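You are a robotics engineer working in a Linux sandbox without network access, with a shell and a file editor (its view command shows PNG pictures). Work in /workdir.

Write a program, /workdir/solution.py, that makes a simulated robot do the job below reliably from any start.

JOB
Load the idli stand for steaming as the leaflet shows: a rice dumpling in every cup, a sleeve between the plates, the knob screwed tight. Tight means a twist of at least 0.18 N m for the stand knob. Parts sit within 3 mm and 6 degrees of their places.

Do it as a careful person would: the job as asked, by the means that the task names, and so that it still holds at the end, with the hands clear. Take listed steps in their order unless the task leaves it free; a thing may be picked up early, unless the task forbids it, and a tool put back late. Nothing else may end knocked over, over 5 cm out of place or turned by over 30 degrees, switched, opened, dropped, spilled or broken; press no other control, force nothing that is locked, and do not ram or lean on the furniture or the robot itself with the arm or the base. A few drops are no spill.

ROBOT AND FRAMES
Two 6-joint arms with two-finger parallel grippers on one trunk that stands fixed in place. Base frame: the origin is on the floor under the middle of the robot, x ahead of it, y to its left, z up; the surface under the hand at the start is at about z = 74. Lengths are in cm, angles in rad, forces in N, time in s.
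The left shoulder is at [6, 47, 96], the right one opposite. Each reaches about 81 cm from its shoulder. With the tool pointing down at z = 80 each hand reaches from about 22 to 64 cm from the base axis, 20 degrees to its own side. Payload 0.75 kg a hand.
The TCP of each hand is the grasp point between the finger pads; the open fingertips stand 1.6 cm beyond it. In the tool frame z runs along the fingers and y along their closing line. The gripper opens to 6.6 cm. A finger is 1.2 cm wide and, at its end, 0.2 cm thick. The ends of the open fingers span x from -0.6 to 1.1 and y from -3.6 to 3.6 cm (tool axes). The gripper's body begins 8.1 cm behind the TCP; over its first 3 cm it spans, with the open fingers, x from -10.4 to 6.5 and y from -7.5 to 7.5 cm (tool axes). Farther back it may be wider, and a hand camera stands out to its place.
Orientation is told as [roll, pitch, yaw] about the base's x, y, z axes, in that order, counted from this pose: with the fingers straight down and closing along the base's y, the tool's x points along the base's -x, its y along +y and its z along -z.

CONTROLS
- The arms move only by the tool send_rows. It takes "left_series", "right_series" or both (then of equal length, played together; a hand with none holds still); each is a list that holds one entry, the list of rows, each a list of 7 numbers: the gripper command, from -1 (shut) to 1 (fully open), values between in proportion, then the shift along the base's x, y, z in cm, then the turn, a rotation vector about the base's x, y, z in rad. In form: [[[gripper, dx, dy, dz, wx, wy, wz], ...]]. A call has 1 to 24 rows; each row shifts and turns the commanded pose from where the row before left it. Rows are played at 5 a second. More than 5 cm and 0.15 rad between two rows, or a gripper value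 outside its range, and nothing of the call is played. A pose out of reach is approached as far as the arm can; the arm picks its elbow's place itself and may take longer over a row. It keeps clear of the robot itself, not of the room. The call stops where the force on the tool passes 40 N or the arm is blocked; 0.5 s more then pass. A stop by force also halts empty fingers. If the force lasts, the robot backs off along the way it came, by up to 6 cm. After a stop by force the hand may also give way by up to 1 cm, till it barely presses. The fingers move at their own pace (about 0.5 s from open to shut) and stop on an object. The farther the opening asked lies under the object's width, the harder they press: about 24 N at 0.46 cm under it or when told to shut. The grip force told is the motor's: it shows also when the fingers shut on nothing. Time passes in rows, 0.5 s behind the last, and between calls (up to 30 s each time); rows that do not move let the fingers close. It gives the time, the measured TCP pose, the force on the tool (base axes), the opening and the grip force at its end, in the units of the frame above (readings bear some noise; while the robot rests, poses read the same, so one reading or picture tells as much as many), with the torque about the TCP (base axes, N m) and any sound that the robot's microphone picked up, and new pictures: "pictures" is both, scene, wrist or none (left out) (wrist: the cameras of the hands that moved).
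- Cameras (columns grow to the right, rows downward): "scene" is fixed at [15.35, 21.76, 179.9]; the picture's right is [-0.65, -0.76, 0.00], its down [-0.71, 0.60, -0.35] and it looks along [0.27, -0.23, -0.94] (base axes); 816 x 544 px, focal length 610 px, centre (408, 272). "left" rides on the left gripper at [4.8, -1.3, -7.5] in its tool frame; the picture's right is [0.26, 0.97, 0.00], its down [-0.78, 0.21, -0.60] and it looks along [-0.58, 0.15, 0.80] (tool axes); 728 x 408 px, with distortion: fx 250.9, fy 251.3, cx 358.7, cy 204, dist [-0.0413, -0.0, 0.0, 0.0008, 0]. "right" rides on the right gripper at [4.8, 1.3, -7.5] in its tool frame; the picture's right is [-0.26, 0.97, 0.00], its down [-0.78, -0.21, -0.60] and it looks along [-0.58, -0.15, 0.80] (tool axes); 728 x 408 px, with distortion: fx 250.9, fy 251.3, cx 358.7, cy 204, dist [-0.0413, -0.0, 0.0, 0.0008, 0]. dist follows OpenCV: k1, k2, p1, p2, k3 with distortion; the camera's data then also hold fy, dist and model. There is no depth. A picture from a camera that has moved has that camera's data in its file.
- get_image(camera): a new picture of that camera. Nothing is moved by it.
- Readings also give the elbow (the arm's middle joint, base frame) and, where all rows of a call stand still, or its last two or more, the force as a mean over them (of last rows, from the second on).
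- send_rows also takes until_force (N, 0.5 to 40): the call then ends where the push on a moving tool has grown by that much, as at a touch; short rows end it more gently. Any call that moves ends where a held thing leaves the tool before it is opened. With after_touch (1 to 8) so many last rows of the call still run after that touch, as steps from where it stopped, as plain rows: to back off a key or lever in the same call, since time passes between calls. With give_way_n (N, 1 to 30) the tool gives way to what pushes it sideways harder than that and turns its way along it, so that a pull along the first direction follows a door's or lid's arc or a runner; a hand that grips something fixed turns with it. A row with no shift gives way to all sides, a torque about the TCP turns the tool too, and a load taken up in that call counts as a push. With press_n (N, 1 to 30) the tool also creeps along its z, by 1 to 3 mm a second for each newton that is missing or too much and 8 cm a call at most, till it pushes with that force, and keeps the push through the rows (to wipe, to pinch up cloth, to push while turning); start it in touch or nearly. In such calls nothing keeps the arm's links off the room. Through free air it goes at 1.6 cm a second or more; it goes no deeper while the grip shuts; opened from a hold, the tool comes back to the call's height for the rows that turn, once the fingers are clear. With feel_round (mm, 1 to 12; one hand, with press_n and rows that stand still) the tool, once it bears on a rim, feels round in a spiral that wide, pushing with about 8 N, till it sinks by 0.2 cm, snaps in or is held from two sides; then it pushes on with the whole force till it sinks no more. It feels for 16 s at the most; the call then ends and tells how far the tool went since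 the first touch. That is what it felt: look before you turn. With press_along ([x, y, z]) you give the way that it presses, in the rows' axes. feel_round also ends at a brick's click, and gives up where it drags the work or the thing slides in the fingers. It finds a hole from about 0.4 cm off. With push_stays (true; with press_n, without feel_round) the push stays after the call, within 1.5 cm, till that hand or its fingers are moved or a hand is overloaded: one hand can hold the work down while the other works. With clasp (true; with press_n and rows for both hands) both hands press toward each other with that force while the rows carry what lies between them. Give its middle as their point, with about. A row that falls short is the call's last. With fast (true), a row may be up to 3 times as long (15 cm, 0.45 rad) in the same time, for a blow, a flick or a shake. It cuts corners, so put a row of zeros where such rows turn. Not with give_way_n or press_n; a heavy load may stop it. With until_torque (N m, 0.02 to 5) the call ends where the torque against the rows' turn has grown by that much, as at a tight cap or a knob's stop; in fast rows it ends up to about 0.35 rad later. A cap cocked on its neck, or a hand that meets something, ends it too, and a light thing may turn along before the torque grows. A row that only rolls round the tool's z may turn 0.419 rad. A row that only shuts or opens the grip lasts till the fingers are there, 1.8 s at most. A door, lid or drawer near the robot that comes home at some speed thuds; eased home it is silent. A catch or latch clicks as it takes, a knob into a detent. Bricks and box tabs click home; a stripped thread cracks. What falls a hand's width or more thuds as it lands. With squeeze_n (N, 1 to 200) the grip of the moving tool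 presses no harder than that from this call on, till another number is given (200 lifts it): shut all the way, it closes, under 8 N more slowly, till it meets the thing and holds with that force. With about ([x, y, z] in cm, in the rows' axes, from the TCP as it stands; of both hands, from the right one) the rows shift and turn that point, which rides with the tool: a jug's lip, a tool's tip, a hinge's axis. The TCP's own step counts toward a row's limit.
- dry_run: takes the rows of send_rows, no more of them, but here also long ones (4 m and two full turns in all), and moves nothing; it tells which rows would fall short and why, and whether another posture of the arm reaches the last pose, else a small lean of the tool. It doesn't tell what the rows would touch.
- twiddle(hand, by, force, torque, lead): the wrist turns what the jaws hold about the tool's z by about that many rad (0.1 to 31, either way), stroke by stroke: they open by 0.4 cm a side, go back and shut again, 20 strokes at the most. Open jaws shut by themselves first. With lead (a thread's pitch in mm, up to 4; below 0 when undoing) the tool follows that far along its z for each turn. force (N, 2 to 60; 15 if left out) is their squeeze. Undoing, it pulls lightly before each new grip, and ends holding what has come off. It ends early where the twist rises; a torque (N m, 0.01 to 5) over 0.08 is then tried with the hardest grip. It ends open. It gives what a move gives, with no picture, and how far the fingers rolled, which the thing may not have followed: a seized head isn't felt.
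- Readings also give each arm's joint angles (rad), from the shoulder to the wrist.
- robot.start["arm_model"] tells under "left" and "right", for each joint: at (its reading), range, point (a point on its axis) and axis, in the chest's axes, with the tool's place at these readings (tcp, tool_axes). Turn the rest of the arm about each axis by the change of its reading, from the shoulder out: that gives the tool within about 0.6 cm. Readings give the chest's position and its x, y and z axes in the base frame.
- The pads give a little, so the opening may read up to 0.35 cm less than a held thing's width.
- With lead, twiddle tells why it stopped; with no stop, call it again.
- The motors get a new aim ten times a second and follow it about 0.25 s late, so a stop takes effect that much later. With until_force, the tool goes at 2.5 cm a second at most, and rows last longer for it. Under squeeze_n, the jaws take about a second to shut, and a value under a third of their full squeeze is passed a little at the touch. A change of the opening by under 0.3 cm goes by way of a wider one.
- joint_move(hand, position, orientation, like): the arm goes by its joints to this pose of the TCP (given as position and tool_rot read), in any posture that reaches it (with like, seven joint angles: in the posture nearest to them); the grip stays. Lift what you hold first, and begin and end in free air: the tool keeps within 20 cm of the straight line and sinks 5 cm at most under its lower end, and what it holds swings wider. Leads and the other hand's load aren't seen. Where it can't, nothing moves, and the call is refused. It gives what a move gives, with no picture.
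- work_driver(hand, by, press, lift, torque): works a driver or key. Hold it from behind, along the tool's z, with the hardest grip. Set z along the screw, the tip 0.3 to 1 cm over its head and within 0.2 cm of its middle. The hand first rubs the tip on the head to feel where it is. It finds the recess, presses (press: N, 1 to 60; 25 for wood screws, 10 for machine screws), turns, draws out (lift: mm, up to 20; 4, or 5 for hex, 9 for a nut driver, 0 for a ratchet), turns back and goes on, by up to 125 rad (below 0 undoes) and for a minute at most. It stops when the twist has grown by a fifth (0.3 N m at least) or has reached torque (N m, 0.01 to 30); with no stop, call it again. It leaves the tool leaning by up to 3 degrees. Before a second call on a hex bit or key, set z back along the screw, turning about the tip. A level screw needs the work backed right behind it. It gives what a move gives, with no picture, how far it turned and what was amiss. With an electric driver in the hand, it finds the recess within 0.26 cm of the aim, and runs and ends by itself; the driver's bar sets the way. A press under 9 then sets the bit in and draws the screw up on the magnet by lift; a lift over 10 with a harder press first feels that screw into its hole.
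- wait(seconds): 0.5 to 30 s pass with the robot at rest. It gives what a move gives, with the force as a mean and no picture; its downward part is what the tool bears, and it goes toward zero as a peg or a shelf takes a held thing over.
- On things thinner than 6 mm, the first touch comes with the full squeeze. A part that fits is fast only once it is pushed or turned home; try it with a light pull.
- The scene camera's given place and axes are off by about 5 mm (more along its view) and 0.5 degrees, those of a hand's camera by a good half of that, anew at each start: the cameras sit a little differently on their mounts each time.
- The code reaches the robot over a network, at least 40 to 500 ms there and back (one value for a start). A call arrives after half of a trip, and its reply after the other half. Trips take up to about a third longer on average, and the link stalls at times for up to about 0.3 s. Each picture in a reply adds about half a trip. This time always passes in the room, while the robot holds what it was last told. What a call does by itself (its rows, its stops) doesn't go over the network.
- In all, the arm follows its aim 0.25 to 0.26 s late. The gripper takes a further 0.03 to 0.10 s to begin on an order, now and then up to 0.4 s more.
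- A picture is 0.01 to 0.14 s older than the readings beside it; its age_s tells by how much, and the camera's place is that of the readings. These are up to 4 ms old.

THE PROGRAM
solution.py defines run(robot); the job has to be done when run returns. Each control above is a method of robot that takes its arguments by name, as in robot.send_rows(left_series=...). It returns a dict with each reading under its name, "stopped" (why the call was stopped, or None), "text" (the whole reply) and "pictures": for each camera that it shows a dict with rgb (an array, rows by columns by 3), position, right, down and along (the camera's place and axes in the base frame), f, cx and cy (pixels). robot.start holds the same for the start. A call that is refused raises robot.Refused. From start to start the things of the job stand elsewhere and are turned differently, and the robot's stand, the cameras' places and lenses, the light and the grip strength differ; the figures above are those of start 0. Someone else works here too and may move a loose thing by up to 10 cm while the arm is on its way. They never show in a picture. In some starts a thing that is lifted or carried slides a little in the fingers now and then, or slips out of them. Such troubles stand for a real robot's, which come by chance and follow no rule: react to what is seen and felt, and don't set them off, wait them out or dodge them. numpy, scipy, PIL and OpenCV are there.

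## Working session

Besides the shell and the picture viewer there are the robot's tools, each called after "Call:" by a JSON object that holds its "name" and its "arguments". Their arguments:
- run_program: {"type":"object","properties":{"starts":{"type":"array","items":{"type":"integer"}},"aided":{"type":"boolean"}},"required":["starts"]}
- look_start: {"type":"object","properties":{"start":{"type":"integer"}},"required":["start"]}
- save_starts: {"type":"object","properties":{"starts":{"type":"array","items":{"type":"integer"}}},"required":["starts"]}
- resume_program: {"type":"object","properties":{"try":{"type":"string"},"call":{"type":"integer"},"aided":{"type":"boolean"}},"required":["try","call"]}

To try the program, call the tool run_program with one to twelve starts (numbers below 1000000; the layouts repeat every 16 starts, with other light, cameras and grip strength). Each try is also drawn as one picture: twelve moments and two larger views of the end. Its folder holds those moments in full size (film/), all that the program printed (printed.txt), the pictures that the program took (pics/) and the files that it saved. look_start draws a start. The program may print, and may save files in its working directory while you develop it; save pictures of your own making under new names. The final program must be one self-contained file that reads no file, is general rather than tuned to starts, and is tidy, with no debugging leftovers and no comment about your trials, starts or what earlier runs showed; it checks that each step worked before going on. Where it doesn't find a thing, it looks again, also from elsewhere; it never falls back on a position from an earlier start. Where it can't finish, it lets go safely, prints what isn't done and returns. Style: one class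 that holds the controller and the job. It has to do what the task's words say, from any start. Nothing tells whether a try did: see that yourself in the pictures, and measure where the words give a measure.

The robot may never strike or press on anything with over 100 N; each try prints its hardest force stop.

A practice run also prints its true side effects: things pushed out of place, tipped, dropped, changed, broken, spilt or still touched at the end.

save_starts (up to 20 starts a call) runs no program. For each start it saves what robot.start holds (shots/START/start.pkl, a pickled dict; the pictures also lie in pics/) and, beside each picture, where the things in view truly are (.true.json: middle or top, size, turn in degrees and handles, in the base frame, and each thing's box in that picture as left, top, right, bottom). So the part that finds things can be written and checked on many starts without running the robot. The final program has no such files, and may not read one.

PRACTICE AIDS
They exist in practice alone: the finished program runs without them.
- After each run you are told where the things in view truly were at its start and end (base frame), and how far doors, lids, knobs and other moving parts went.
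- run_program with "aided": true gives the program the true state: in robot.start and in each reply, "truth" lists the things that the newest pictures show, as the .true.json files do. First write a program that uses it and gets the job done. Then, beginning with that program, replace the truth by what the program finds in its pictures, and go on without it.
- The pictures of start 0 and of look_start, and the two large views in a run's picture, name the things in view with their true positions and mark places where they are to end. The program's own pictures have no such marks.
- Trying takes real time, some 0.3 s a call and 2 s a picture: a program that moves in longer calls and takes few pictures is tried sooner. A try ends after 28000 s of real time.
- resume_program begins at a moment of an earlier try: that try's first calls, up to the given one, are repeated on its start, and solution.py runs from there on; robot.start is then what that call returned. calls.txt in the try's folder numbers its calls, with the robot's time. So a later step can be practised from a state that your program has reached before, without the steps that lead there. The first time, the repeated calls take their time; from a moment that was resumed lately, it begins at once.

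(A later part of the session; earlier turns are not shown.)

```bash
cd /workdir && wc -l src/*.py && cat src/a_base.py
```

```text
  364 src/a_base.py
  181 src/b_find.py
  226 src/c_arm.py
  232 src/d_ctl.py
  676 src/e_job.py
    4 src/z_run.py
 1683 total
"""Loads the idli stand as its leaflet shows: three plates, each filled with four dumplings,
the middle one staggered, a sleeve between each two, and the knob screwed tight on top.

Lengths are in cm and angles in rad. A part's place is the middle of its foot.
"""
import itertools
import math
from types import SimpleNamespace as Record

import cv2
import numpy as np
from scipy.ndimage import gaussian_filter1d, map_coordinates
from scipy.optimize import least_squares

deg = math.radians
TAU = 2 * math.pi
EYE, UP = np.eye(3), np.array([0.0, 0.0, 1.0])
DOWN, MIRROR = np.diag([-1.0, 1.0, -1.0]), np.diag([1.0, -1.0, 1.0])

# The table and the parts.
TABLE, BOARD = 74.0, 74.9
BASE_RADIUS, COLLAR_TOP, ROD_RADIUS, ROD_TOP = 6.2, 1.8, 0.4, 16.3
PLATE_RADIUS, BEAD, DECK, HUB_RADIUS, HUB_TOP, CUP_RADIUS, CUP_CIRCLE = 7.66, 0.2, 1.41, 1.09, 3.2, 2.53, 4.5
DUMPLING_RADIUS, DUMPLING_HALF, DUMPLING_MIDDLE, CUP_FLOOR = 1.88, 1.79, 1.58, 0.25
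SLEEVE_RADIUS, SLEEVE_TOP = 1.1, 1.8
KNOB_RADIUS, KNOB_STEM, KNOB_NECK, KNOB_TOP = 1.55, 1.0, 1.75, 3.0
THREAD, THREAD_RADIUS, PITCH = 1.3, 0.35, 0.125

# The arms: link lengths, joint friction as a dead band, and sag under their own weight.
UPPER_ARM, FOREARM, HAND, ELBOW_BEND = math.hypot(30, 6), 30.0, 20.0, math.atan2(6, 30)
DEAD_BAND = np.array([2.3, 19.0, 8.5, 2.3, 3.3, 3.5]) * 1e-3
SAG = np.array([[0, 14, 0, 0, 0, 0], [0, 14, 6, 0, 0, 0], [0, 7, -4, 10, 15, 0]]).T * 1e-3
YIELD = np.array([0, 0.5, 0.5, 1.0, 1.0, 0]) * 1e-4
OPEN, HOVER, DROP, STROKE = 6.6, 4.5, 0.9, 2.7

# The wrist's torque (N m, its friction included) at which the knob begins to bear, and is tight.
SNUG, TIGHT = 0.12, 0.3

# The stand is loaded where both arms reach it well.
SITE = np.array([31.0, -2.0, TABLE])

# The table and the robot's platform, as wide posts (x, y, radius, top, rounding).
FURNITURE = [(0, 0, 200, TABLE, 0), (-1e4, 0, 1e4 + 19.5, 82.5, 0)]


# ---------------------------------------------------------------- geometry

def vec(*values):
    return np.array(values, float)


def norm(v):
    return float(np.linalg.norm(v))


def wrap(angle, period=TAU):
    return (angle + period / 2) % period - period / 2


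def rot(vector):
    return cv2.Rodrigues(np.array(vector, float))[0]


def rotvec(R):
    axis = vec(R[2, 1] - R[1, 2], R[0, 2] - R[2, 0], R[1, 0] - R[0, 1]) / 2
    sine = norm(axis)
    return axis if sine < 1e-9 else axis * math.atan2(sine, (np.trace(R) - 1) / 2) / sine


def ry(angle):
    c, s = math.cos(angle), math.sin(angle)
    return np.array([[c, 0, s], [0, 1, 0], [-s, 0, c]])


def rz(angle):
    c, s = math.cos(angle), math.sin(angle)
    return np.array([[c, -s, 0], [s, c, 0], [0, 0, 1]])


def bearing(v):
    return math.atan2(v[1], v[0])


def heading(angle):
    return vec(math.cos(angle), math.sin(angle), 0)


def apart(a, b):
    """The level distance between two places."""
    return math.hypot(a[0] - b[0], a[1] - b[1])


def attitude(yaw, tilt):
    """Tool axes with the fingers raised by tilt from straight down, toward the bearing yaw."""
    return rz(yaw) @ ry(-tilt) @ DOWN


# ---------------------------------------------------------------- kinematics

def links(q):
    """The frames of turret, upper arm, forearm and tool of a right arm."""
    turret = rz(q[0])
    fore = turret @ ry(q[1] + q[2])
    return turret, turret @ ry(q[1] + ELBOW_BEND), fore, fore @ rz(q[3]) @ ry(q[4]) @ rz(q[5])


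def forward(arm, q):
    _, upper, fore, tool = links(q)
    p = UPPER_ARM * upper[:, 2] + FOREARM * fore[:, 2] + HAND * tool[:, 2]
    return arm.shoulder + arm.side @ p, arm.side @ tool @ arm.side


def inverse(arm, p, R):
    """The joint angles for a tool pose, elbow up; None where it is out of reach."""
    R = arm.side @ R @ arm.side
    wrist = arm.side @ (p - arm.shoulder) - HAND * R[:, 2]
    cosine = (wrist @ wrist - UPPER_ARM ** 2 - FOREARM ** 2) / (2 * UPPER_ARM * FOREARM)
    if abs(cosine) > 1:
        return None
    elbow = math.acos(cosine)
    lift = (math.atan2(math.hypot(wrist[0], wrist[1]), wrist[2])
            - math.atan2(FOREARM * math.sin(elbow), UPPER_ARM + FOREARM * cosine))
    W = (rz(bearing(wrist)) @ ry(lift + elbow)).T @ R
    return vec(bearing(wrist), lift - ELBOW_BEND, elbow + ELBOW_BEND, math.atan2(W[1, 2], W[0, 2]),
               math.acos(np.clip(W[2, 2], -1, 1)), math.atan2(W[2, 1], -W[2, 0]))


def levers(q):
    """For each joint, the torque arm of a unit weight at the end of each unit link."""
    turret, upper, fore, tool = links(q)
    axes = np.array([UP, turret[:, 1], turret[:, 1], fore[:, 2], fore @ rz(q[3])[:, 1], tool[:, 2]])
    table = np.zeros((6, 3))
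    for column, (link, joints) in enumerate(((upper[:, 2], 2), (fore[:, 2], 3), (tool[:, 2], 6))):
        table[:joints, column] = axes[:joints, 0] * link[1] - axes[:joints, 1] * link[0]
    return table


# ---------------------------------------------------------------- outlines of the parts
# An outline takes the camera's place in the part's frame; it gives edge points and tangents.

def ring(radius, z, count, at=(0, 0), middle=0.0, span=TAU):
    a = middle + span * ((np.arange(count) + 0.5) / count - 0.5)
    return (np.c_[at[0] + radius * np.cos(a), at[1] + radius * np.sin(a), np.full(count, z)],
            np.c_[-np.sin(a), np.cos(a), np.zeros(count)])


def spread(radius, eye):
    """Half the angle over which an upright cylinder's side is seen."""
    return math.acos(min(1.0, radius / max(math.hypot(eye[0], eye[1]), 1e-6)))


def flanks(radius, low, high, count, eye):
    z = np.linspace(low, high, count)[:, None] * UP
    return (np.vstack([radius * heading(bearing(eye) + s * spread(radius, eye)) + z for s in (1, -1)]),
            np.tile(UP, (2 * count, 1)))


def cylinder(radius, low, high, eye, whole_face=False):
    """A cylinder's silhouette, with all of the edge of the end that faces the camera if asked."""
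    near = 2 * spread(radius, eye)
    pieces = [flanks(radius, low + 0.2, high - 0.2, int(3.5 * (high - low)) * (near > 0), eye)]
    for z, facing in ((low, eye[2] < low), (high, eye[2] > high)):
        middle, span = (bearing(-eye), TAU - near * (not whole_face)) if facing else (bearing(eye), near)
        pieces.append(ring(radius, z, int(4.7 * radius * span), middle=middle, span=span))
    return join(*pieces)


def clear_of(outline, radius, low, high, eye):
    """The part of an outline whose lines of sight miss a cylinder."""
    sights = outline[0] - eye
    sights /= np.linalg.norm(sights, axis=1, keepdims=True)
    line = outline[0] + np.linspace(-4, 4, 60)[:, None, None] * sights
    inside = (np.hypot(line[..., 0], line[..., 1]) < radius) & (line[..., 2] > low) & (line[..., 2] < high)
    return tuple(array[~inside.any(0)] for array in outline)


def join(*pieces):
    return np.vstack([p[0] for p in pieces]), np.vstack([p[1] for p in pieces])


def cup_places():
    return [CUP_CIRCLE * heading(k * TAU / 4) for k in range(4)]


def rim_outline(eye):
    """The outer edge of a plate's rolled rim."""
    points, tangents = ring(PLATE_RADIUS - BEAD, DECK - 0.04, 96)
    out = np.cross(tangents, points - eye)
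    out *= np.sign((out * points)[:, :2].sum(1, keepdims=True)) / np.linalg.norm(out, axis=1, keepdims=True)
    return points + BEAD * out, tangents


def plate_outline(eye):
    inner_rim = [ring(PLATE_RADIUS - BEAD + 0.02, DECK, 64)] if norm(eye) < 16 else []
    return join(rim_outline(eye), *inner_rim, ring(HUB_RADIUS - 0.04, HUB_TOP, 24),
                *[ring(CUP_RADIUS, DECK, 28, cup) for cup in cup_places()])


def dumpling_outline(eye):
    size = vec(DUMPLING_RADIUS, DUMPLING_RADIUS, DUMPLING_HALF)
    e = (eye - DUMPLING_MIDDLE * UP) / size
    far = max(norm(e), 1.01)
    e = e / norm(e)
    u = np.cross(e, vec(0.31, 0.53, 0.11))
    u /= norm(u)
    v = np.cross(e, u)
    t = np.arange(40)[:, None] * TAU / 40
    edge = e / far + math.sqrt(1 - far ** -2) * (u * np.cos(t) + v * np.sin(t))
    return edge * size + DUMPLING_MIDDLE * UP, (v * np.cos(t) - u * np.sin(t)) * size


def sleeve_outline(eye):
    return cylinder(SLEEVE_RADIUS, 0, SLEEVE_TOP, eye, whole_face=True)


def knob_outline(eye):
    head, stem = (KNOB_RADIUS, KNOB_NECK, KNOB_TOP, eye), (KNOB_STEM, 0, KNOB_NECK, eye)
    return join(clear_of(cylinder(*head), *stem), clear_of(cylinder(*stem), *head))


def stand_outline(eye):
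    return join(ring(BASE_RADIUS, 0.4, 72), flanks(ROD_RADIUS, COLLAR_TOP + 0.5, ROD_TOP - 0.3, 20, eye))


def finger_outline(eye):
    """The inner, end and outer edges of both open fingers, in the tool's frame."""
    corners = np.array([(-1.785, 0.45, -3.0), (-0.145, 0, 1.505), (0.85, 0.03, 1.595), (1.425, 1.535, -1.5)])
    fingers = [(corners + [0, OPEN / 2, 0]) * [1, s, 1] for s in (1, -1)]
    return join(*[(np.linspace(a, b, count + 2)[1:-1], np.tile((b - a) / norm(b - a), (count, 1)))
                  for finger in fingers for a, b, count in zip(finger, finger[1:], (14, 6, 12))])


# ---------------------------------------------------------------- pictures

def camera_axes(picture):
    u, _, vt = np.linalg.svd(np.array([picture["right"], picture["down"], picture["along"]], float))
    return u @ vt


def make_view(picture, position, axes):
    """A picture with its camera (axes as rows), prepared for finding edges."""
    lab = cv2.cvtColor(picture["rgb"].astype(np.float32) / 255, cv2.COLOR_RGB2Lab)
    return Record(position=position, axes=axes, tensors={},
                  focal=vec(picture["f"], picture.get("fy", picture["f"])),
                  centre=vec(picture["cx"], picture["cy"]) - 0.5,
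                  lens=np.array(picture.get("dist", np.zeros(5)), float),
                  lab=cv2.GaussianBlur(lab * np.float32([1, 1.6, 1.6]), (0, 0), 0.6),
                  hidden=np.zeros(lab.shape[:2], np.uint8))


def project(view, points):
    local = (points - view.position) @ view.axes.T
    x = local[..., :2] / np.maximum(local[..., 2:], 1e-3)
    r2, k = np.minimum((x * x).sum(-1, keepdims=True), 5.0), view.lens
    bent = x * (1 + r2 * (k[0] + r2 * (k[1] + r2 * k[4])))
    bent += 2 * x * (x[..., :1] * k[3] + x[..., 1:] * k[2]) + r2 * k[[3, 2]]
    return bent * view.focal + view.centre


def hide(view, bodies, margin=3):
    """The view without the pixels that these convex bodies (sets of points) cover."""
    hidden = view.hidden.copy()
    for body in bodies:
        body = body[(body - view.position) @ view.axes[2] > 0.5]
        if len(body) > 2:
            hull = cv2.convexHull(project(view, body).clip(-3000, 3000).round().astype(np.int32))
            cv2.fillConvexPoly(hidden, hull, 1)
            cv2.polylines(hidden, [hull], True, 1, 2 * margin)
    return Record(**{**vars(view), "hidden": hidden})


def visible(view, pixels):
    rows, columns = view.hidden.shape
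    u = np.clip(pixels[..., 0], 0, columns - 1).astype(int)
    v = np.clip(pixels[..., 1], 0, rows - 1).astype(int)
    return (u > 1) & (u < columns - 2) & (v > 1) & (v < rows - 2) & (view.hidden[v, u] == 0)


def sample(image, pixels):
    pixels = pixels.astype(np.float32)
    return cv2.remap(image, pixels[..., 0], pixels[..., 1], cv2.INTER_LINEAR, borderMode=cv2.BORDER_REPLICATE)


def trace(view, outline, place, axes):
    """An outline's points (from the part's place), their pixels, and its normals in the picture."""
    points, tangents = outline(axes.T @ (view.position - place))
    points = points @ axes.T
    pixels = project(view, place + points)
    along = project(view, place + points + 0.01 * tangents @ axes.T) - pixels
    along /= np.linalg.norm(along, axis=1, keepdims=True) + 1e-12
    return points, pixels, along[:, ::-1] * [1, -1]


def edge_score(view, pixels, normals, blur):
    """From 0 to 1: how well each row of pixels lies on edges that run across the normals."""
    if blur not in view.tensors:
        smooth = cv2.GaussianBlur(view.lab, (0, 0), blur)
        gx, gy = (cv2.Sobel(smooth, -1, dx, 1 - dx, scale=blur / 8) for dx in (1, 0))
        view.tensors[blur] = np.dstack([(gx * gx).sum(2), (gx * gy).sum(2), (gy * gy).sum(2)])
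    t, (nx, ny) = sample(view.tensors[blur], pixels), normals.T
    across = np.maximum(nx * nx * t[..., 0] + 2 * nx * ny * t[..., 1] + ny * ny * t[..., 2], 0)
    along = np.maximum(t[..., 0] + t[..., 2] - across, 0)
    strength, seen = np.maximum(np.sqrt(across) - 1.5 * np.sqrt(along), 0), visible(view, pixels)
    return (seen * strength / (strength + 1.5)).sum(-1) / np.maximum(seen.sum(-1), 0.6 * len(normals))


def scan(view, outline, place, axes, reach, height=0.0):
    """Scores a grid of places around a guess; gives the places, their scores and the grid's step."""
    points, _, normals = trace(view, outline, place, axes)
    scale = view.focal[0] / norm(place - view.position)
    step = max(2 / scale, reach / 16)
    level, upright = (np.arange(-round(r / step), round(r / step) + 1) * step for r in (reach, height))
    places = place + np.stack(np.meshgrid(level, level, upright), -1).reshape(-1, 3)
    blur, skip = round(np.clip(1.4 * step * scale, 2, 8)) / 2, max(1, len(points) // 90)
    return places, edge_score(view, project(view, places[:, None] + points[::skip]), normals[::skip], blur), step


def peaks(places, scores, spacing, count):
    found = []
    while len(found) < count and scores.max() > 0:
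        best = int(np.argmax(scores))
        found.append(places[best])
        scores = np.where(np.linalg.norm(places - places[best], axis=1) < spacing, 0, scores)
    return found


def nearest_edges(view, pixels, normals, width):
    """Each pixel's offset along its normal to the best edge within width, and that edge's weight."""
    steps = np.arange(-width - 1, width + 1.01, 0.5)
    line, along = pixels[:, None] + steps[:, None] * normals[:, None], normals[:, None, ::-1] * [-1, 1]
    profile = sum(sample(view.lab, line + k * along) for k in (-1, 0, 1)) / 3
    slope, steps = np.linalg.norm(profile[:, 2:] - profile[:, :-2], axis=2), steps[2:-2]
    is_peak = (slope[:, 1:-1] >= slope[:, :-2]) & (slope[:, 1:-1] >= slope[:, 2:])
    best = np.argmax(np.sqrt(slope[:, 1:-1]) * is_peak * np.exp(-0.5 * (steps / width) ** 2), 1)
    row = np.arange(len(best))
    a, b, c = (slope[row, best + k] for k in range(3))
    offset = steps[best] + 0.25 * np.clip((a - c) / np.minimum(a - 2 * b + c, -1e-6), -1, 1)
    return offset, visible(view, pixels) * is_peak[row, best] * b * b / (b * b + 4)


def fit(view, outline, place, axes, doubt, widths=(5, 3, 2, 2), start=None, slack=0.0):
    """Fits an outline to the picture's edges. doubt: how far off the guess may be, in three
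    shifts and three turns. slack: how far the true edges may stray from the outline.
    The result's quality is the share of the visible outline that lies on edges."""
    slack *= view.focal[0] / norm(place - view.position)
    doubt = np.maximum(np.array(doubt, float), 1e-6)
    change = np.zeros(6) if start is None else np.r_[start - place, 0, 0, 0]
    for width in widths:
        at = place + change[:3]
        points, pixels, normals = trace(view, outline, at, rot(change[3:]) @ axes)
        offset, weight = nearest_edges(view, pixels, normals, width + slack)
        motions = list(EYE) + [np.cross(axis, points) for axis in EYE]
        J = np.stack([((project(view, at + points + 1e-3 * m) - pixels) * normals).sum(1)
                      for m in motions], 1) * 1e3 * doubt
        step = np.zeros(6)
        for _ in range(5):
            w = weight / (1 + ((offset - J @ step) / (0.3 * width + slack)) ** 2) ** 2
            H = J.T @ (J * w[:, None]) + np.eye(6)
            step = np.linalg.solve(H, J.T @ (w * offset) - change / doubt)
        change = change + step * doubt
    seen = visible(view, pixels)
    return Record(place=place + change[:3], axes=rot(change[3:]) @ axes, seen=seen.mean(),
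                  quality=(weight * (np.abs(offset - J @ step) < 0.9 + slack)).sum() / max(seen.sum(), 0.3 * len(seen)),
                  cov=np.linalg.inv(H) * np.outer(doubt, doubt))
```

```bash
cd /workdir && cat src/b_find.py
```

```text
# ---------------------------------------------------------------- finding the parts

def upright(axes):
    return axes[2, 2] > 0.85


def middle_of(thing):
    """The point of a thing's axis at which it is held."""
    return thing.place + (thing.part.grasp if upright(thing.axes) else thing.part.waist) * thing.axes[:, 2]


def top_colour(view, thing):
    """Lightness and colourfulness of a thing's upper face, and the lightness around it."""
    part = thing.part
    radius, middle = (part.face[0], thing.place + part.face[1] * UP) if upright(thing.axes) else (0.4, middle_of(thing))
    face, around = (sample(view.lab, project(view, middle + ring(r, 0, 24)[0])[None])[0]
                    for r in (radius, 1.25 * part.radius + 0.3))
    light, a, b = np.median(face, axis=0)
    return light, math.hypot(a, b) / (light + 16), np.median(around[:, 0])


def looks_white(light, colour, around):
    return light > 35 and colour < 0.6 and light > 0.9 * around


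def looks_steel(light, colour, around):
    return light > 15 and colour < 0.5


def looks_black(light, colour, around):
    return light < 0.7 * around


def rim_balls(radius, z, size):
    return np.c_[ring(radius - size, z, 16)[0], np.full(16, size)]


# face: a ring on the upper side; least: the fit's quality that counts; balls and posts: the shape for
# keeping clear; grasp, waist and width: where it is held, upright or fallen, and how wide it is there;
# squeeze and weight in N.
STAND = Record(name="stand", count=1, outline=stand_outline, rough=stand_outline, radius=BASE_RADIUS,
               face=(4.5, 0.4), looks=looks_steel, least=0.5, balls=rim_balls(BASE_RADIUS, 0.5, 0.5),
               posts=[(BASE_RADIUS, 0.6, 0), (ROD_RADIUS, ROD_TOP, 0)],
               grasp=12.5, width=2 * ROD_RADIUS, squeeze=200, weight=4.5)
PLATE = Record(name="plate", count=3, outline=plate_outline, rough=rim_outline, radius=PLATE_RADIUS,
               face=(7.3, DECK), looks=looks_steel, least=0.45, balls=rim_balls(PLATE_RADIUS, 1.0, 1.0),
               posts=[(PLATE_RADIUS, DECK, 0), (HUB_RADIUS, HUB_TOP, 0)],
               grasp=2.75, width=2 * HUB_RADIUS, squeeze=200, weight=1.0)
DUMPLING = Record(name="dumpling", count=12, outline=dumpling_outline, rough=dumpling_outline,
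                  radius=DUMPLING_RADIUS, face=(0.7, 2.2), looks=looks_white, least=0.55,
                  balls=np.array([[0, 0, 1.7, 1.8]]), posts=[(0, DUMPLING_MIDDLE, 1.85)],
                  grasp=1.8, width=3.7, squeeze=5, weight=0.25)
SLEEVE = Record(name="sleeve", count=2, outline=sleeve_outline, rough=sleeve_outline, radius=SLEEVE_RADIUS,
                face=(0.85, SLEEVE_TOP), looks=looks_steel, least=0.5, balls=np.array([[0, 0, 1.1, 1.1]]),
                posts=[(SLEEVE_RADIUS, SLEEVE_TOP, 0)], grasp=1.25, waist=0.9, width=2 * SLEEVE_RADIUS,
                squeeze=200, weight=0.3)
KNOB = Record(name="knob", count=1, outline=knob_outline, rough=knob_outline, radius=KNOB_RADIUS,
              face=(0.8, KNOB_TOP), looks=looks_black, least=0.62, balls=np.array([[0, 0, 1.5, 1.5]]),
              posts=[(KNOB_RADIUS, KNOB_TOP, 0)], grasp=2.3, waist=1.95, width=2 * KNOB_RADIUS,
              squeeze=200, weight=0.2)


def resting_poses(part, fallen):
    """A part's axes and the height of its foot for each way it may rest."""
    poses = [(EYE, 0.0)]
    if fallen and part is SLEEVE:
        poses += [(rz(k * TAU / 12) @ ry(deg(90)), 1.05) for k in range(6)]
    if fallen and part is KNOB:
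        poses += [(rz(k * TAU / 12) @ ry(deg(83)), 1.3) for k in range(12)] + [(ry(deg(180)), KNOB_TOP)]
    return poses


def make_thing(part, place, axes=EYE):
    """A part at a place; one that is about upright is taken to be quite so."""
    return Record(part=part, place=np.array(place, float), axes=rz(bearing(axes[:, 0])) if upright(axes) else axes)


def without(things, others):
    return [t for t in things if all(t is not other for other in others)]


def hulls_of(thing):
    """Convex bodies around a thing, for masking it in pictures."""
    if thing.part is DUMPLING:
        return ball_hulls([np.r_[thing.place + DUMPLING_MIDDLE * UP, DUMPLING_RADIUS]])
    return [thing.place + np.vstack([ring(radius, z, 24)[0] for z in (0, top)]) @ thing.axes.T
            for radius, top, _ in thing.part.posts]


def posts_of(thing):
    """Upright posts (x, y, radius, top, rounding) that hold a thing."""
    if upright(thing.axes):
        return [(*thing.place[:2], radius, thing.place[2] + top, rounding) for radius, top, rounding in thing.part.posts]
    x, y, z = middle_of(thing)
    return [(x, y, 0, z, 1.25 * thing.part.radius)]


def ball_hulls(balls):
    corners = np.array([c for c in itertools.product((-1, 0, 1), repeat=3) if any(c)], float)
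    corners /= np.linalg.norm(corners, axis=1, keepdims=True)
    return [ball[:3] + 1.1 * ball[3] * corners for ball in balls]


def refine(view, part, guess, start, doubt, axes=None):
    """Fits a part from a rough start. A plate's turn is searched for unless axes are given."""
    if part is PLATE and axes is None:
        rim = fit(view, rim_outline, guess, EYE, doubt, start=start)
        yaws = np.arange(30) * TAU / 120
        traces = [trace(view, plate_outline, rim.place, rz(yaw)) for yaw in yaws]
        axes = rz(yaws[np.argmax([edge_score(view, t[1][None], t[2], 1.5)[0] for t in traces])])
        start = rim.place
    found = fit(view, part.outline, guess, EYE if axes is None else axes, doubt, start=start, slack=0.04 * (part is KNOB))
    found.part = part
    found.sure = found.quality > part.least and found.seen > 0.3 and part.looks(*top_colour(view, found))
    return found


def locate(view, part, guess, reach, height=0.15, lean=0.01, axes=None, lenient=False):
    """The part nearest in looks to what is expected within reach of the guess, or None."""
    places, scores, step = scan(view, part.rough if axes is None else part.outline, guess,
                                EYE if axes is None else axes, reach, height)
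    doubt = [reach, reach, height, lean, lean, 0.1 if part is PLATE else lean]
    found = [refine(view, part, guess, start, doubt, axes) for start in peaks(places, scores, 3 * step, 3)]
    found = [f for f in found if f.sure or lenient and f.quality > 0.8 * part.least and f.seen > 0.3]
    return max(found, key=lambda f: f.quality, default=None)


def has_sleeve(view, place):
    """Whether the bore that ends the stack at a place is seen a sleeve's height farther up."""
    def end(eye):
        return join(ring(SLEEVE_RADIUS - 0.03, 0, 30), ring(0.58, 0, 20, middle=bearing(eye), span=3.4))

    low, high = (fit(view, end, place + z * UP, EYE, [0.08] * 3 + [0] * 3, (2, 2)).quality for z in (0, SLEEVE_TOP))
    return high > low + 0.05


def candidates(view, part, level, axes=EYE):
    """Fits of a part with about these axes and its foot at about this level, within the arms' reach."""
    farthest = 200 if part.radius >= DUMPLING_RADIUS else 32
    tiles = [vec(x, y, level) for x, y in itertools.product(np.arange(20, 72, 6.0), np.arange(-60, 67, 6.0))]
    tiles = [tile for tile in tiles if (tile - view.position) @ view.axes[2] > 6 and norm(tile - view.position) < farthest
             and visible(view, project(view, tile + ring(3, 0, 8)[0])).any()]
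    if not tiles:
        return []
    places, scores, _ = zip(*(scan(view, part.rough, tile, axes, 3.1) for tile in tiles))
    count, lean = (40 if part.radius < 3 else 10, 0.01) if upright(axes) else (10, 0.15)
    doubt = [1, 1, 0.5, lean, lean, 0.1 if part is PLATE else lean]
    fits = [refine(view, part, start, start, doubt, None if upright(axes) else axes)
            for start in peaks(np.vstack(places), np.concatenate(scores), 0.7 * part.radius, count)]
    return [f for f in fits if f.sure and f.seen > 0.6]


def distinct(fits):
    """The best of each cluster of fits, the best first."""
    found = []
    for f in sorted(fits, key=lambda f: -f.quality):
        if all(apart(middle_of(f), middle_of(g)) > 0.85 * (f.part.radius + g.part.radius) for g in found):
            found.append(f)
    return found


def survey(view, part, level):
    """All upright parts of one kind that a picture shows."""
    return distinct(candidates(view, part, level))


def survey_views(views, part, levels, fallen):
    """The parts of one kind on which several pictures agree, resting on one of some levels close together."""
    found = []
    for view, (axes, height) in itertools.product(views, resting_poses(part, fallen)):
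        doubt = [0.2] * 3 + [0.01 if upright(axes) else 0.06] * 3
        for f, level in itertools.product(candidates(view, part, np.mean(levels) + height, axes), levels):
            sight_line = f.place - view.position
            place = view.position + sight_line * (level + height - view.position[2]) / sight_line[2]
            fits = [g for g in (refine(each, part, place, place, doubt, f.axes) for each in views) if g.seen > 0.6]
            if len(fits) > 1:
                quality = np.mean([g.quality * (1 if g.sure else 0.7) for g in fits]) + 0.03 * upright(axes)
                found.append(Record(part=part, place=np.mean([g.place for g in fits], axis=0), axes=f.axes, quality=quality))
    return distinct([f for f in found if f.quality > 0.66])
```

```bash
cd /workdir && cat src/c_arm.py src/d_ctl.py
```

```text
# ---------------------------------------------------------------- the arms

def make_arm(start, name):
    """An arm's model. error holds its six joint offsets and its camera's shift and turn."""
    model, picture = start["arm_model"][name], start["pictures"][name]
    arm = Record(name=name, sign=1 if name == "left" else -1, side=MIRROR if name == "left" else EYE,
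                 shoulder=np.round(start["chest position"], 1) + model["point"][1],
                 limits=np.delete(model["range"], 2, 0).T, error=np.zeros(12),
                 sliding=np.zeros(6), bias=np.zeros(6), load=0.0, opening=OPEN, held=None, gripped=0.0, adrift=True)
    read(arm, start)
    arm.command = arm.q
    arm.lens_place, arm.lens_axes = arm.R.T @ (picture["position"] - arm.p), camera_axes(picture) @ arm.R
    arm.lens_shift, arm.lens_doubt = measure_mount(make_view(picture, arm.lens_place, arm.lens_axes))
    return arm


def measure_mount(view):
    """How far a hand's camera sits off its told place, by its view of the fingers, and how surely."""
    places, scores, step = scan(view, finger_outline, np.zeros(3), EYE, 0.9, 0.9)
    best = max((fit(view, finger_outline, np.zeros(3), EYE, [0.3] * 3 + [deg(0.3)] * 3, (5, 4, 3, 2, 2), start)
                for start in peaks(places, scores, 3 * step, 4)), key=lambda f: f.quality)
    if best.quality < 0.6:
        return np.zeros(3), 0.3
    return best.axes.T @ (view.position - best.place) - view.position, 0.06


def read(arm, reply):
    roll, pitch, yaw = reply[arm.name + "_tool_rot"]
    told = np.delete(reply[arm.name + "_joint angles"], 2)
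    finer = inverse(arm, vec(*reply[arm.name + "_position"]), rz(yaw) @ ry(pitch) @ rot([roll, 0, 0]) @ DOWN)
    set_joints(arm, finer if finer is not None and np.abs(finer - told).max() < 0.01 else told)
    arm.width = reply[arm.name + "_grip_width"]


def set_joints(arm, q):
    arm.q = q
    arm.p, arm.R = forward(arm, q + arm.error[:6])


def camera_pose(arm, q, error):
    p, R = forward(arm, q + error[:6])
    return p + R @ (arm.lens_place + arm.lens_shift + error[6:9]), arm.lens_axes @ (R @ rot(error[9:])).T


def joints_for(arm, p, R):
    """The joint readings at which the tool truly has this pose; None if that is awkward."""
    q = inverse(arm, p, R)
    if q is None:
        return None
    q = q - arm.error[:6]
    inside = (q > arm.limits[0] + 0.1).all() and (q < arm.limits[1] - [0.1, 0, 0.1, 0.1, 0.1, 0.1]).all()
    return q if inside and q[2] > ELBOW_BEND + 0.3 and q[4] > 0.15 else None


def droop(arm, q):
    """How far the joints' aims must lie beyond q to hold the arm and its load there."""
    table = levers(q)
    return (table * SAG).sum(1) + arm.load * YIELD * (table @ [UPPER_ARM, FOREARM, HAND])


def grasp_point(thing, R):
    """Where the tool stands when it holds a thing near the fingers' ends with this attitude."""
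    pinch = vec(0, 0, 0.7) if R[2, 2] < -0.995 else vec(0.3, 0, 0.4 if thing.part is STAND else 0.9)
    return middle_of(thing) - R @ pinch


def in_hand(arm):
    """The held thing where it is now."""
    return Record(part=arm.held.part, place=arm.p + arm.R @ arm.held.offset, axes=arm.R @ arm.held.turn)


def hold(arm, thing):
    """Notes how a thing sits in the hand."""
    arm.held = Record(part=thing.part, offset=arm.R.T @ (thing.place - arm.p), turn=arm.R.T @ thing.axes)
    arm.load = thing.part.weight


def righting(part, axis):
    """The tool's tilt that sets a part with this axis (in the tool's frame) most upright, and the lean left."""
    tilt = wrap(math.atan2(-axis[0], -axis[2]), TAU / 2 if part is SLEEVE else TAU)
    possible = float(np.clip(tilt, deg(-40), deg(54)))
    return possible, abs(tilt - possible)


def finger_hulls(arm):
    """Convex bodies around the two fingers, for masking them in pictures."""
    blade = [(-0.4, 0, 1.6), (0.95, 0, 1.6), (-0.4, 0.25, 1.6), (0.95, 0.25, 1.6),
             (1.65, 0, -2.1), (1.65, 1.8, -2.1), (-1.3, 0, -3.8), (-1.3, 2.0, -3.8)]
    root = [(x, y, z) for x, z in ((1.6, -2.1), (2.55, -3.5), (2.6, -5.0), (-1.3, -3.8), (-2.0, -8), (2.0, -8))
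            for y in (0, 2.5)]
    return [arm.p + ((np.array(body) + [0, arm.width / 2, 0]) * [1, s, 1]) @ arm.R.T
            for body in (blade, root) for s in (1, -1)]


def arm_balls(arm, q, opening=None):
    """Balls (x, y, z, radius) that fill the hand, the forearm and what the hand holds."""
    half = (opening or arm.width) / 2
    finger = [(-0.1, 0.15, 1.35, 0.25), (0.6, 0.15, 1.35, 0.25), (-0.2, 0.35, 0.2, 0.45), (0.7, 0.35, 0.2, 0.45),
              (-0.3, 0.65, -1.2, 0.7), (0.8, 0.65, -1.2, 0.7), (-0.5, 0.9, -2.6, 0.9), (1.2, 0.9, -2.6, 0.9),
              (-1.0, 1.1, -4.5, 1.2), (2.0, 1.1, -4.3, 1.2)]
    balls = [(x, s * (half + y), z, r) for x, y, z, r in finger for s in (1, -1)]
    balls += [(0, y, -8.3, 1.9) for y in (-6, -4, -2, 0, 2, 4, 6)] + [(0, 0, -z, 3.2) for z in (11.5, 14, 17, 20)]
    balls += [(5.4, -1.3 * arm.sign, -7.8, 1.3), (3.2, -arm.sign, -8.4, 0.8), (-4.5, 0, -12.3, 0.8)]
    balls += [(x, y, -11.5, 1.8) for x in (-7.3, -9.0) for y in (-1, 1)]
    balls = np.array(balls, float)
    if arm.held:
        load = arm.held.part.balls.copy()
        load[:, :3] = arm.held.offset + load[:, :3] @ arm.held.turn.T
        balls = np.vstack([balls, load])
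    p, R = forward(arm, q + arm.error[:6])
    balls[:, :3] = p + balls[:, :3] @ R.T
    back = arm.side @ links(q + arm.error[:6])[2][:, 2]
    return np.vstack([balls, [np.r_[p - HAND * R[:, 2] - d * back, 3.2] for d in range(4, 31, 4)]])


def gap_to_posts(balls, posts):
    """The least gap between balls and upright posts (x, y, radius, top, rounding)."""
    out = np.linalg.norm(balls[:, None, :2] - posts[:, :2], axis=2) - posts[:, 2]
    over = balls[:, 2:3] - posts[:, 3]
    gaps = np.hypot(np.maximum(out, 0), np.maximum(over, 0)) + np.minimum(np.maximum(out, over), 0)
    return float((gaps - posts[:, 4] - balls[:, 3:]).min(initial=99))


def gap_to_balls(balls, others):
    return float((np.linalg.norm(balls[:, None, :3] - others[:, :3], axis=2) - balls[:, 3:] - others[:, 3]).min())


def segment(arm, start, end, jointwise=False):
    """Closely spaced joint readings from one set to another, straight in space or in the joints."""
    (p0, R0), (p1, R1) = (forward(arm, q + arm.error[:6]) for q in (start, end))
    count = int(max(norm(p1 - p0) / 1.5, np.abs(end - start).max() / 0.08)) + 1
    shares = np.arange(1, count + 1) / count
    if jointwise or np.abs(end - start).max() < 0.05:
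        return [start + (end - start) * s for s in shares]
    turn = rotvec(R1 @ R0.T)
    path = [joints_for(arm, p0 + (p1 - p0) * s, rot(turn * s) @ R0) for s in shares[:-1]] + [end]
    if any(q is None for q in path) or np.abs(np.diff([start] + path, axis=0)).max() > 0.3:
        return None
    return path


def timed(arm, path, speed):
    """The path as one point for each row, eased at both ends."""
    path = np.array([arm.q] + list(path))
    poses = [forward(arm, q) for q in path]
    times = np.cumsum([0] + [
        max(norm(p1 - p0) / speed, norm(rotvec(R1 @ R0.T)) / 0.58, np.abs(dq).max() / 0.9, 1e-6)
        for (p0, R0), (p1, R1), dq in zip(poses, poses[1:], np.diff(path, axis=0))])
    count = int(times[-1] * 5 * 1.22) + 1
    s = np.arange(1, count + 1) / count
    s = 0.55 * s + 0.45 * s * s * (3 - 2 * s)
    return list(np.array([np.interp(s * times[-1], times, column) for column in path.T]).T)


def solve_errors(arms, marks, sightings):
    """Joint offsets and camera errors that best explain the sightings of marks of known height.

    A sighting holds a camera (an arm and its joints, or the scene camera's told pose), the
    marks' numbers, their places in the camera's frame and a weight matrix for each."""
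    doubt = [np.r_[np.radians([1.5, 1, 1, 3.5, 2, 2.5]), [arm.lens_doubt] * 3, [deg(0.3)] * 3] for arm in arms]
    doubt = np.r_[doubt[0], doubt[1], 0.5, 0.5, 0.8, [deg(0.5)] * 3, np.full(2 * len(marks), 2.0)]

    def unpack(x):
        x = x * doubt
        return x[:24].reshape(2, 12), x[24:30], marks + np.c_[x[30:].reshape(-1, 2), np.zeros(len(marks))]

    def misfit(x):
        errors, scene_error, places = unpack(x)
        rows = [x]
        for s in sightings:
            if s.arm is None:
                position, axes = s.position + scene_error[:3], s.axes @ rot(scene_error[3:]).T
            else:
                position, axes = camera_pose(s.arm, s.q, errors[int(s.arm is arms[1])])
            wrong = np.einsum("nij,nj->ni", s.weights, (places[s.numbers] - position) @ axes.T - s.places)
            rows.append((wrong / (1 + (wrong ** 2).sum(1, keepdims=True) / 9) ** 0.35).ravel())
        return np.concatenate(rows)

    return unpack(least_squares(misfit, np.zeros(len(doubt)), max_nfev=10).x)


def marks_of(thing):
    """The points by which a plate or a dumpling serves for calibration."""
    if thing.part is PLATE:
        return thing.place + (np.array(cup_places()) + DECK * UP) @ thing.axes.T
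    return thing.place[None] + DUMPLING_MIDDLE * UP


def sight(view, things, pivot):
    """Finds known things in the picture of a camera that may be turned by degrees about pivot."""
    def together(eye):
        pieces = [(t, *t.part.outline(t.axes.T @ (eye + pivot - t.place))) for t in things]
        return join(*[(p @ t.axes.T + t.place - pivot, d @ t.axes.T) for t, p, d in pieces])

    points, pixels, normals = trace(view, together, pivot, EYE)
    use = np.flatnonzero(visible(view, pixels))
    if len(use) < 60:
        return {}
    use = use[::len(use) // 150 + 1]
    turns = np.array([rot(w) for w in deg(1) * np.mgrid[-7:8, -7:8, -7:8].reshape(3, -1).T])
    scores = edge_score(view, project(view, pivot + points[use] @ turns.transpose(0, 2, 1)), normals[use], 3.0)
    whole = max((fit(view, together, pivot, turns[i], [0.8] * 3 + [0.04] * 3, (9, 7, 5, 4, 3, 2, 2))
                 for i in np.argsort(-scores)[:6]), key=lambda f: f.quality)
    found = {}
    for number, t in enumerate(things):
        place = whole.place + whole.axes @ (t.place - pivot)
        f = refine(view, t.part, place, place, [1, 1, 1] + [0.03 * (t.part is PLATE)] * 3, whole.axes @ t.axes)
        if f.sure and f.seen > 0.6:
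            found[number] = f
    return found


def make_sighting(view, found, first_mark, arm=None):
    numbers, places, weights = [], [], []
    for number, f in found.items():
        for k, mark in enumerate(marks_of(f)):
            local = view.axes @ (mark - view.position)
            by_size = local * 0.5 * norm(local) / (view.focal[0] * f.part.radius)
            cov = view.axes @ f.cov[:3, :3] @ view.axes.T + np.outer(by_size, by_size) + 0.06 ** 2 * EYE
            numbers.append(first_mark[number] + k)
            places.append(local)
            weights.append(np.linalg.cholesky(np.linalg.inv(cov)).T)
    return Record(arm=arm, q=arm and arm.q, position=view.position, axes=view.axes,
                  numbers=numbers, places=np.array(places), weights=np.array(weights))


class IdliLoader:
    """The controller of both arms, and the job."""

    def __init__(self, robot):
        self.robot = robot
        self.arms = self.left, self.right = make_arm(robot.start, "left"), make_arm(robot.start, "right")
        self.scene_error = np.zeros(6)
        self.loose = []  # the stand and the parts that lie about, as last seen
        self.misses = []  # what was taken for a part and not found from close by
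        self.lost = []  # parts that slipped or were missed, where that happened
        self.stack = []  # the parts on the stand, in their order
        self.settled = 0  # how many plates were found rightly turned
        self.touch_ups = 0  # how often a part on the stand was set right
        self.ready = self.tight = False

    # ------------------------------------------------------------ moving

    def call(self, control, **arguments):
        reply = getattr(self.robot, control)(**arguments)
        for arm in self.arms:
            read(arm, reply)
        return reply

    def other(self, arm):
        return self.arms[arm is self.arms[0]]

    def send(self, arm, steps, **options):
        """Plays steps (a shift and a turn each); gives the last reply."""
        rows = [[2 * arm.opening / OPEN - 1, *map(float, step)] for step in steps]
        for first in range(0, len(rows), 24):
            reply = self.call("send_rows", **{arm.name + "_series": [rows[first:first + 24]]}, **options)
            if reply["stopped"]:
                break
        return reply

    def play(self, arm, path, speed, learn=True, relax=False):
        """Follows a path of joint readings, aiming past friction and sag. True unless it was stopped."""
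        before, previous, aims = arm.q, arm.q, []
        for q in timed(arm, path, speed):
            arm.sliding = np.where(np.abs(q - previous) > 4e-4, np.sign(q - previous), arm.sliding)
            aims.append(q + droop(arm, q) + arm.bias + DEAD_BAND * arm.sliding)
            previous = q
        if relax:
            aims += [aims[-1]] * 2 + [aims[-1] - DEAD_BAND * arm.sliding]
        steps, (p0, R0) = [], forward(arm, arm.command)
        for aim in aims:
            p1, R1 = forward(arm, aim)
            step = np.r_[p1 - p0, rotvec(R1 @ R0.T)]
            count = int(max(norm(step[:3]) / 4.9, norm(step[3:]) / 0.148)) + 1
            steps += [step / count] * count
            p0, R0 = p1, R1
        reply = self.send(arm, steps)
        if reply["stopped"] or "out of reach" in reply["text"]:
            arm.command, arm.sliding, arm.adrift = arm.q, np.zeros(6), True
            return False
        arm.command = aims[-1]
        if learn:
            far = np.abs(previous - before).max() > 0.1
            arm.bias = arm.bias + (0.9 if far else 0.6) * np.abs(arm.sliding) * (previous - arm.q)
        if relax:
            arm.sliding = np.zeros(6)
        return True

    def jump(self, arm, q):
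        """Goes to joint readings by the robot's own way, which also makes the arm's aim known."""
        aim = q + droop(arm, q)
        p, R = forward(arm, aim)
        M = R @ DOWN
        self.call("joint_move", hand=arm.name, position=p.tolist(), like=np.insert(aim, 2, 0).tolist(),
                  orientation=[math.atan2(M[2, 1], M[2, 2]), -math.asin(M[2, 0]), bearing(M[:, 0])])
        arm.command, arm.sliding, arm.bias, arm.adrift = aim, np.zeros(6), np.zeros(6), False

    def follow(self, arm, path, speed, **options):
        if not self.play(arm, path, speed, **options):
            raise RuntimeError(f"the {arm.name} arm was stopped")
        if arm.held and arm.width < 0.78 * arm.gripped:
            raise RuntimeError(f"the {arm.held.part.name} slipped out of the fingers")

    def move(self, arm, p, R, speed=8.0, within=None, tries=4, **options):
        """Goes straight to a pose nearby and, with within, corrects till it is that near."""
        goal = joints_for(arm, p, R)
        if goal is None:
            raise RuntimeError("a pose is out of reach")
        for _ in range(tries):
            self.follow(arm, segment(arm, arm.q, goal) or segment(arm, arm.q, goal, jointwise=True), speed, **options)
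            if within is None or norm(arm.p - p) < within:
                break

    def posts(self, but=None):
        return np.array(FURNITURE + [post for t in self.loose + self.stack if t is not but for post in posts_of(t)])

    def gaps(self, arm, path):
        """For each set of joint readings, how far the arm stays from the parts and the other arm."""
        posts, others = self.posts(), arm_balls(self.other(arm), self.other(arm).q)
        return np.array([min(gap_to_posts(b, posts), gap_to_balls(b, others) - 1.5)
                         for b in (arm_balls(arm, q) for q in path)])

    def route(self, arm, p, R):
        """The lowest clear way to a pose: straight, or up, across and down. None if there is none."""
        goal = joints_for(arm, p, R)
        if goal is None or self.gaps(arm, [goal])[0] < -0.2:
            return None
        ends, wanted = [(arm.p, arm.R), (p, R)], self.gaps(arm, [arm.q, goal])
        swerves = [np.zeros(3)] + [d * heading(k * TAU / 8) for d in (5, 10) for k in range(8)]
        detours = itertools.product(swerves, np.arange(max(arm.p[2], p[2]), 112, 2.5))
        best, least = None, -0.5
        for detour in [None, *detours]:
            corners = [arm.q, goal]
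            if detour:
                corners[1:1] = [self.above(arm, at + detour[0], axes, detour[1]) for at, axes in ends]
            if any(q is None for q in corners):
                continue
            path = []
            for start, end in zip(corners, corners[1:]):
                straight = segment(arm, start, end) if arm.held or np.abs(end - start).max() < 0.6 else None
                path += straight or segment(arm, start, end, jointwise=True)
            places = np.array([forward(arm, q + arm.error[:6])[0] for q in path])
            needed = np.min([gap - 0.2 + 0.25 * np.linalg.norm(places - end[0], axis=1)
                             for gap, end in zip(wanted, ends)], axis=0).clip(max=2.0)
            spare = (self.gaps(arm, path) - needed).min()
            if spare >= 0:
                return path
            if spare > least:
                best, least = path, spare
        return best

    def above(self, arm, p, R, height):
        """Joint readings for a pose raised to a height, drawn in as far as the reach demands."""
        inward = heading(bearing(arm.shoulder - p))
        options = (joints_for(arm, vec(p[0], p[1], height) + d * inward, R) for d in range(0, 9))
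        return next((q for q in options if q is not None), None)

    def travel(self, arm, p, R):
        path = self.route(arm, p, R)
        if path is None:
            raise RuntimeError(f"the {arm.name} arm finds no clear way")
        self.follow(arm, path, 13.0 if arm.held else 19.0)

    def rest_pose(self, arm):
        yaw = -arm.sign * deg(55)
        return arm.shoulder + 27 * heading(yaw) + 5 * UP, attitude(yaw, 0)

    def park(self, arm):
        if norm(arm.p - self.rest_pose(arm)[0]) > 3:
            self.travel(arm, *self.rest_pose(arm))

    def roll(self, arm, angle):
        """Turns the wrist's last joint to an angle; gives the torque on the tool about the upright."""
        turn = forward(arm, arm.command)[1][:, 2] * (angle - arm.command[5])
        count = int(norm(turn) / 0.4) + 1
        reply = self.send(arm, [np.r_[0, 0, 0, turn / count]] * count)
        if reply["stopped"]:
            arm.command, arm.adrift = arm.q, True
            raise RuntimeError(f"the {arm.name} wrist was stopped")
        arm.command = np.r_[arm.command[:5], angle]
        return reply[arm.name + "_torque"][2]

    def press(self, arm, force):
        """Bears down where the hand is, with this force in N."""
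        if arm.load != -force:
            arm.load = -force
            self.move(arm, arm.p, arm.R, learn=False, relax=True)

    def grip(self, arm, opening, **options):
        arm.opening = opening
        self.send(arm, [np.zeros(6)], **options)

    # ------------------------------------------------------------ looking

    def look(self, arm):
        """A picture of the hand's camera, with the fingers and the other hand masked."""
        picture = self.robot.get_image(camera=arm.name)["pictures"][arm.name]
        R = camera_axes(picture).T @ arm.lens_axes
        q = inverse(arm, picture["position"] - R @ arm.lens_place, R)
        if q is not None and np.abs(q - arm.q).max() < 0.05:
            set_joints(arm, q)
        view, other = make_view(picture, *camera_pose(arm, arm.q, arm.error)), self.other(arm)
        return hide(view, finger_hulls(arm) + ball_hulls(arm_balls(other, other.q)[20:39]))

    def overview(self):
        picture = self.robot.get_image(camera="scene")["pictures"]["scene"]
        view = make_view(picture, picture["position"] + self.scene_error[:3],
                         camera_axes(picture) @ rot(self.scene_error[3:]).T)
        return hide(view, [hull for arm in self.arms for hull in ball_hulls(arm_balls(arm, arm.q))])

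    def vantage(self, arm, target, turn, tilt, distance):
        """A pose whose tool axis points at the target, turned away from the arm's own bearing."""
        R = attitude(bearing(target - arm.shoulder) + turn, tilt)
        return target - distance * R[:, 2], R

    def views(self, arm, target, tilt, distance, turns):
        """Pictures of a target from those of these sides (in degrees) that the hand can get to."""
        for turn in turns:
            path = self.route(arm, *self.vantage(arm, target, deg(turn), deg(tilt), distance))
            if path is not None:
                self.follow(arm, path, 19.0, relax=True)
                yield self.look(arm)

    def calibrate(self):
        """Finds each arm's joint offsets and each camera's error from the plates and dumplings."""
        view = self.overview()
        found = [f for f in survey(view, PLATE, BOARD) + survey(view, DUMPLING, BOARD) if f.quality > 0.62]
        things = [make_thing(f.part, (*f.place[:2], BOARD), f.axes) for f in found]
        targets = [[t.place for t in things if apart(t.place, arm.shoulder) < 60] for arm in self.arms]
        if not all(targets):
            raise RuntimeError("the plates and dumplings are not to be seen")
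        first = np.cumsum([0] + [len(marks_of(t)) for t in things])
        marks = np.vstack([marks_of(t) for t in things])
        sightings = [make_sighting(view, dict(enumerate(found)), first)]
        self.loose = list(things)
        self.note_large(view, [STAND])
        sides = ((0, 5, 18), (-45, 38, 15), (-65, 8, 16), (65, 8, 16), (45, 38, 15), (0, 30, 15), (-30, 20, 17), (30, 20, 17))
        for arm, places in zip(self.arms, targets):
            target, count = np.mean(places, axis=0) + 2 * UP, 0
            for view in (view for turn, *pose in sides for view in self.views(arm, target, *pose, [turn])):
                seen = sight(view, things, arm.p)
                if seen:
                    sightings.append(make_sighting(view, seen, first, arm))
                    errors, self.scene_error, solved = solve_errors(self.arms, marks, sightings)
                    for each, error in zip(self.arms, errors):
                        each.error = error
                        set_joints(each, each.q)
                    for t, a, b in zip(things, first, first[1:]):
                        t.place[:2] = solved[a:b, :2].mean(0)
                    count += 1
                if count == 5:
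                    break
            self.park(arm)
            if count < 3:
                raise RuntimeError(f"the {arm.name} hand's camera sees too little")
```

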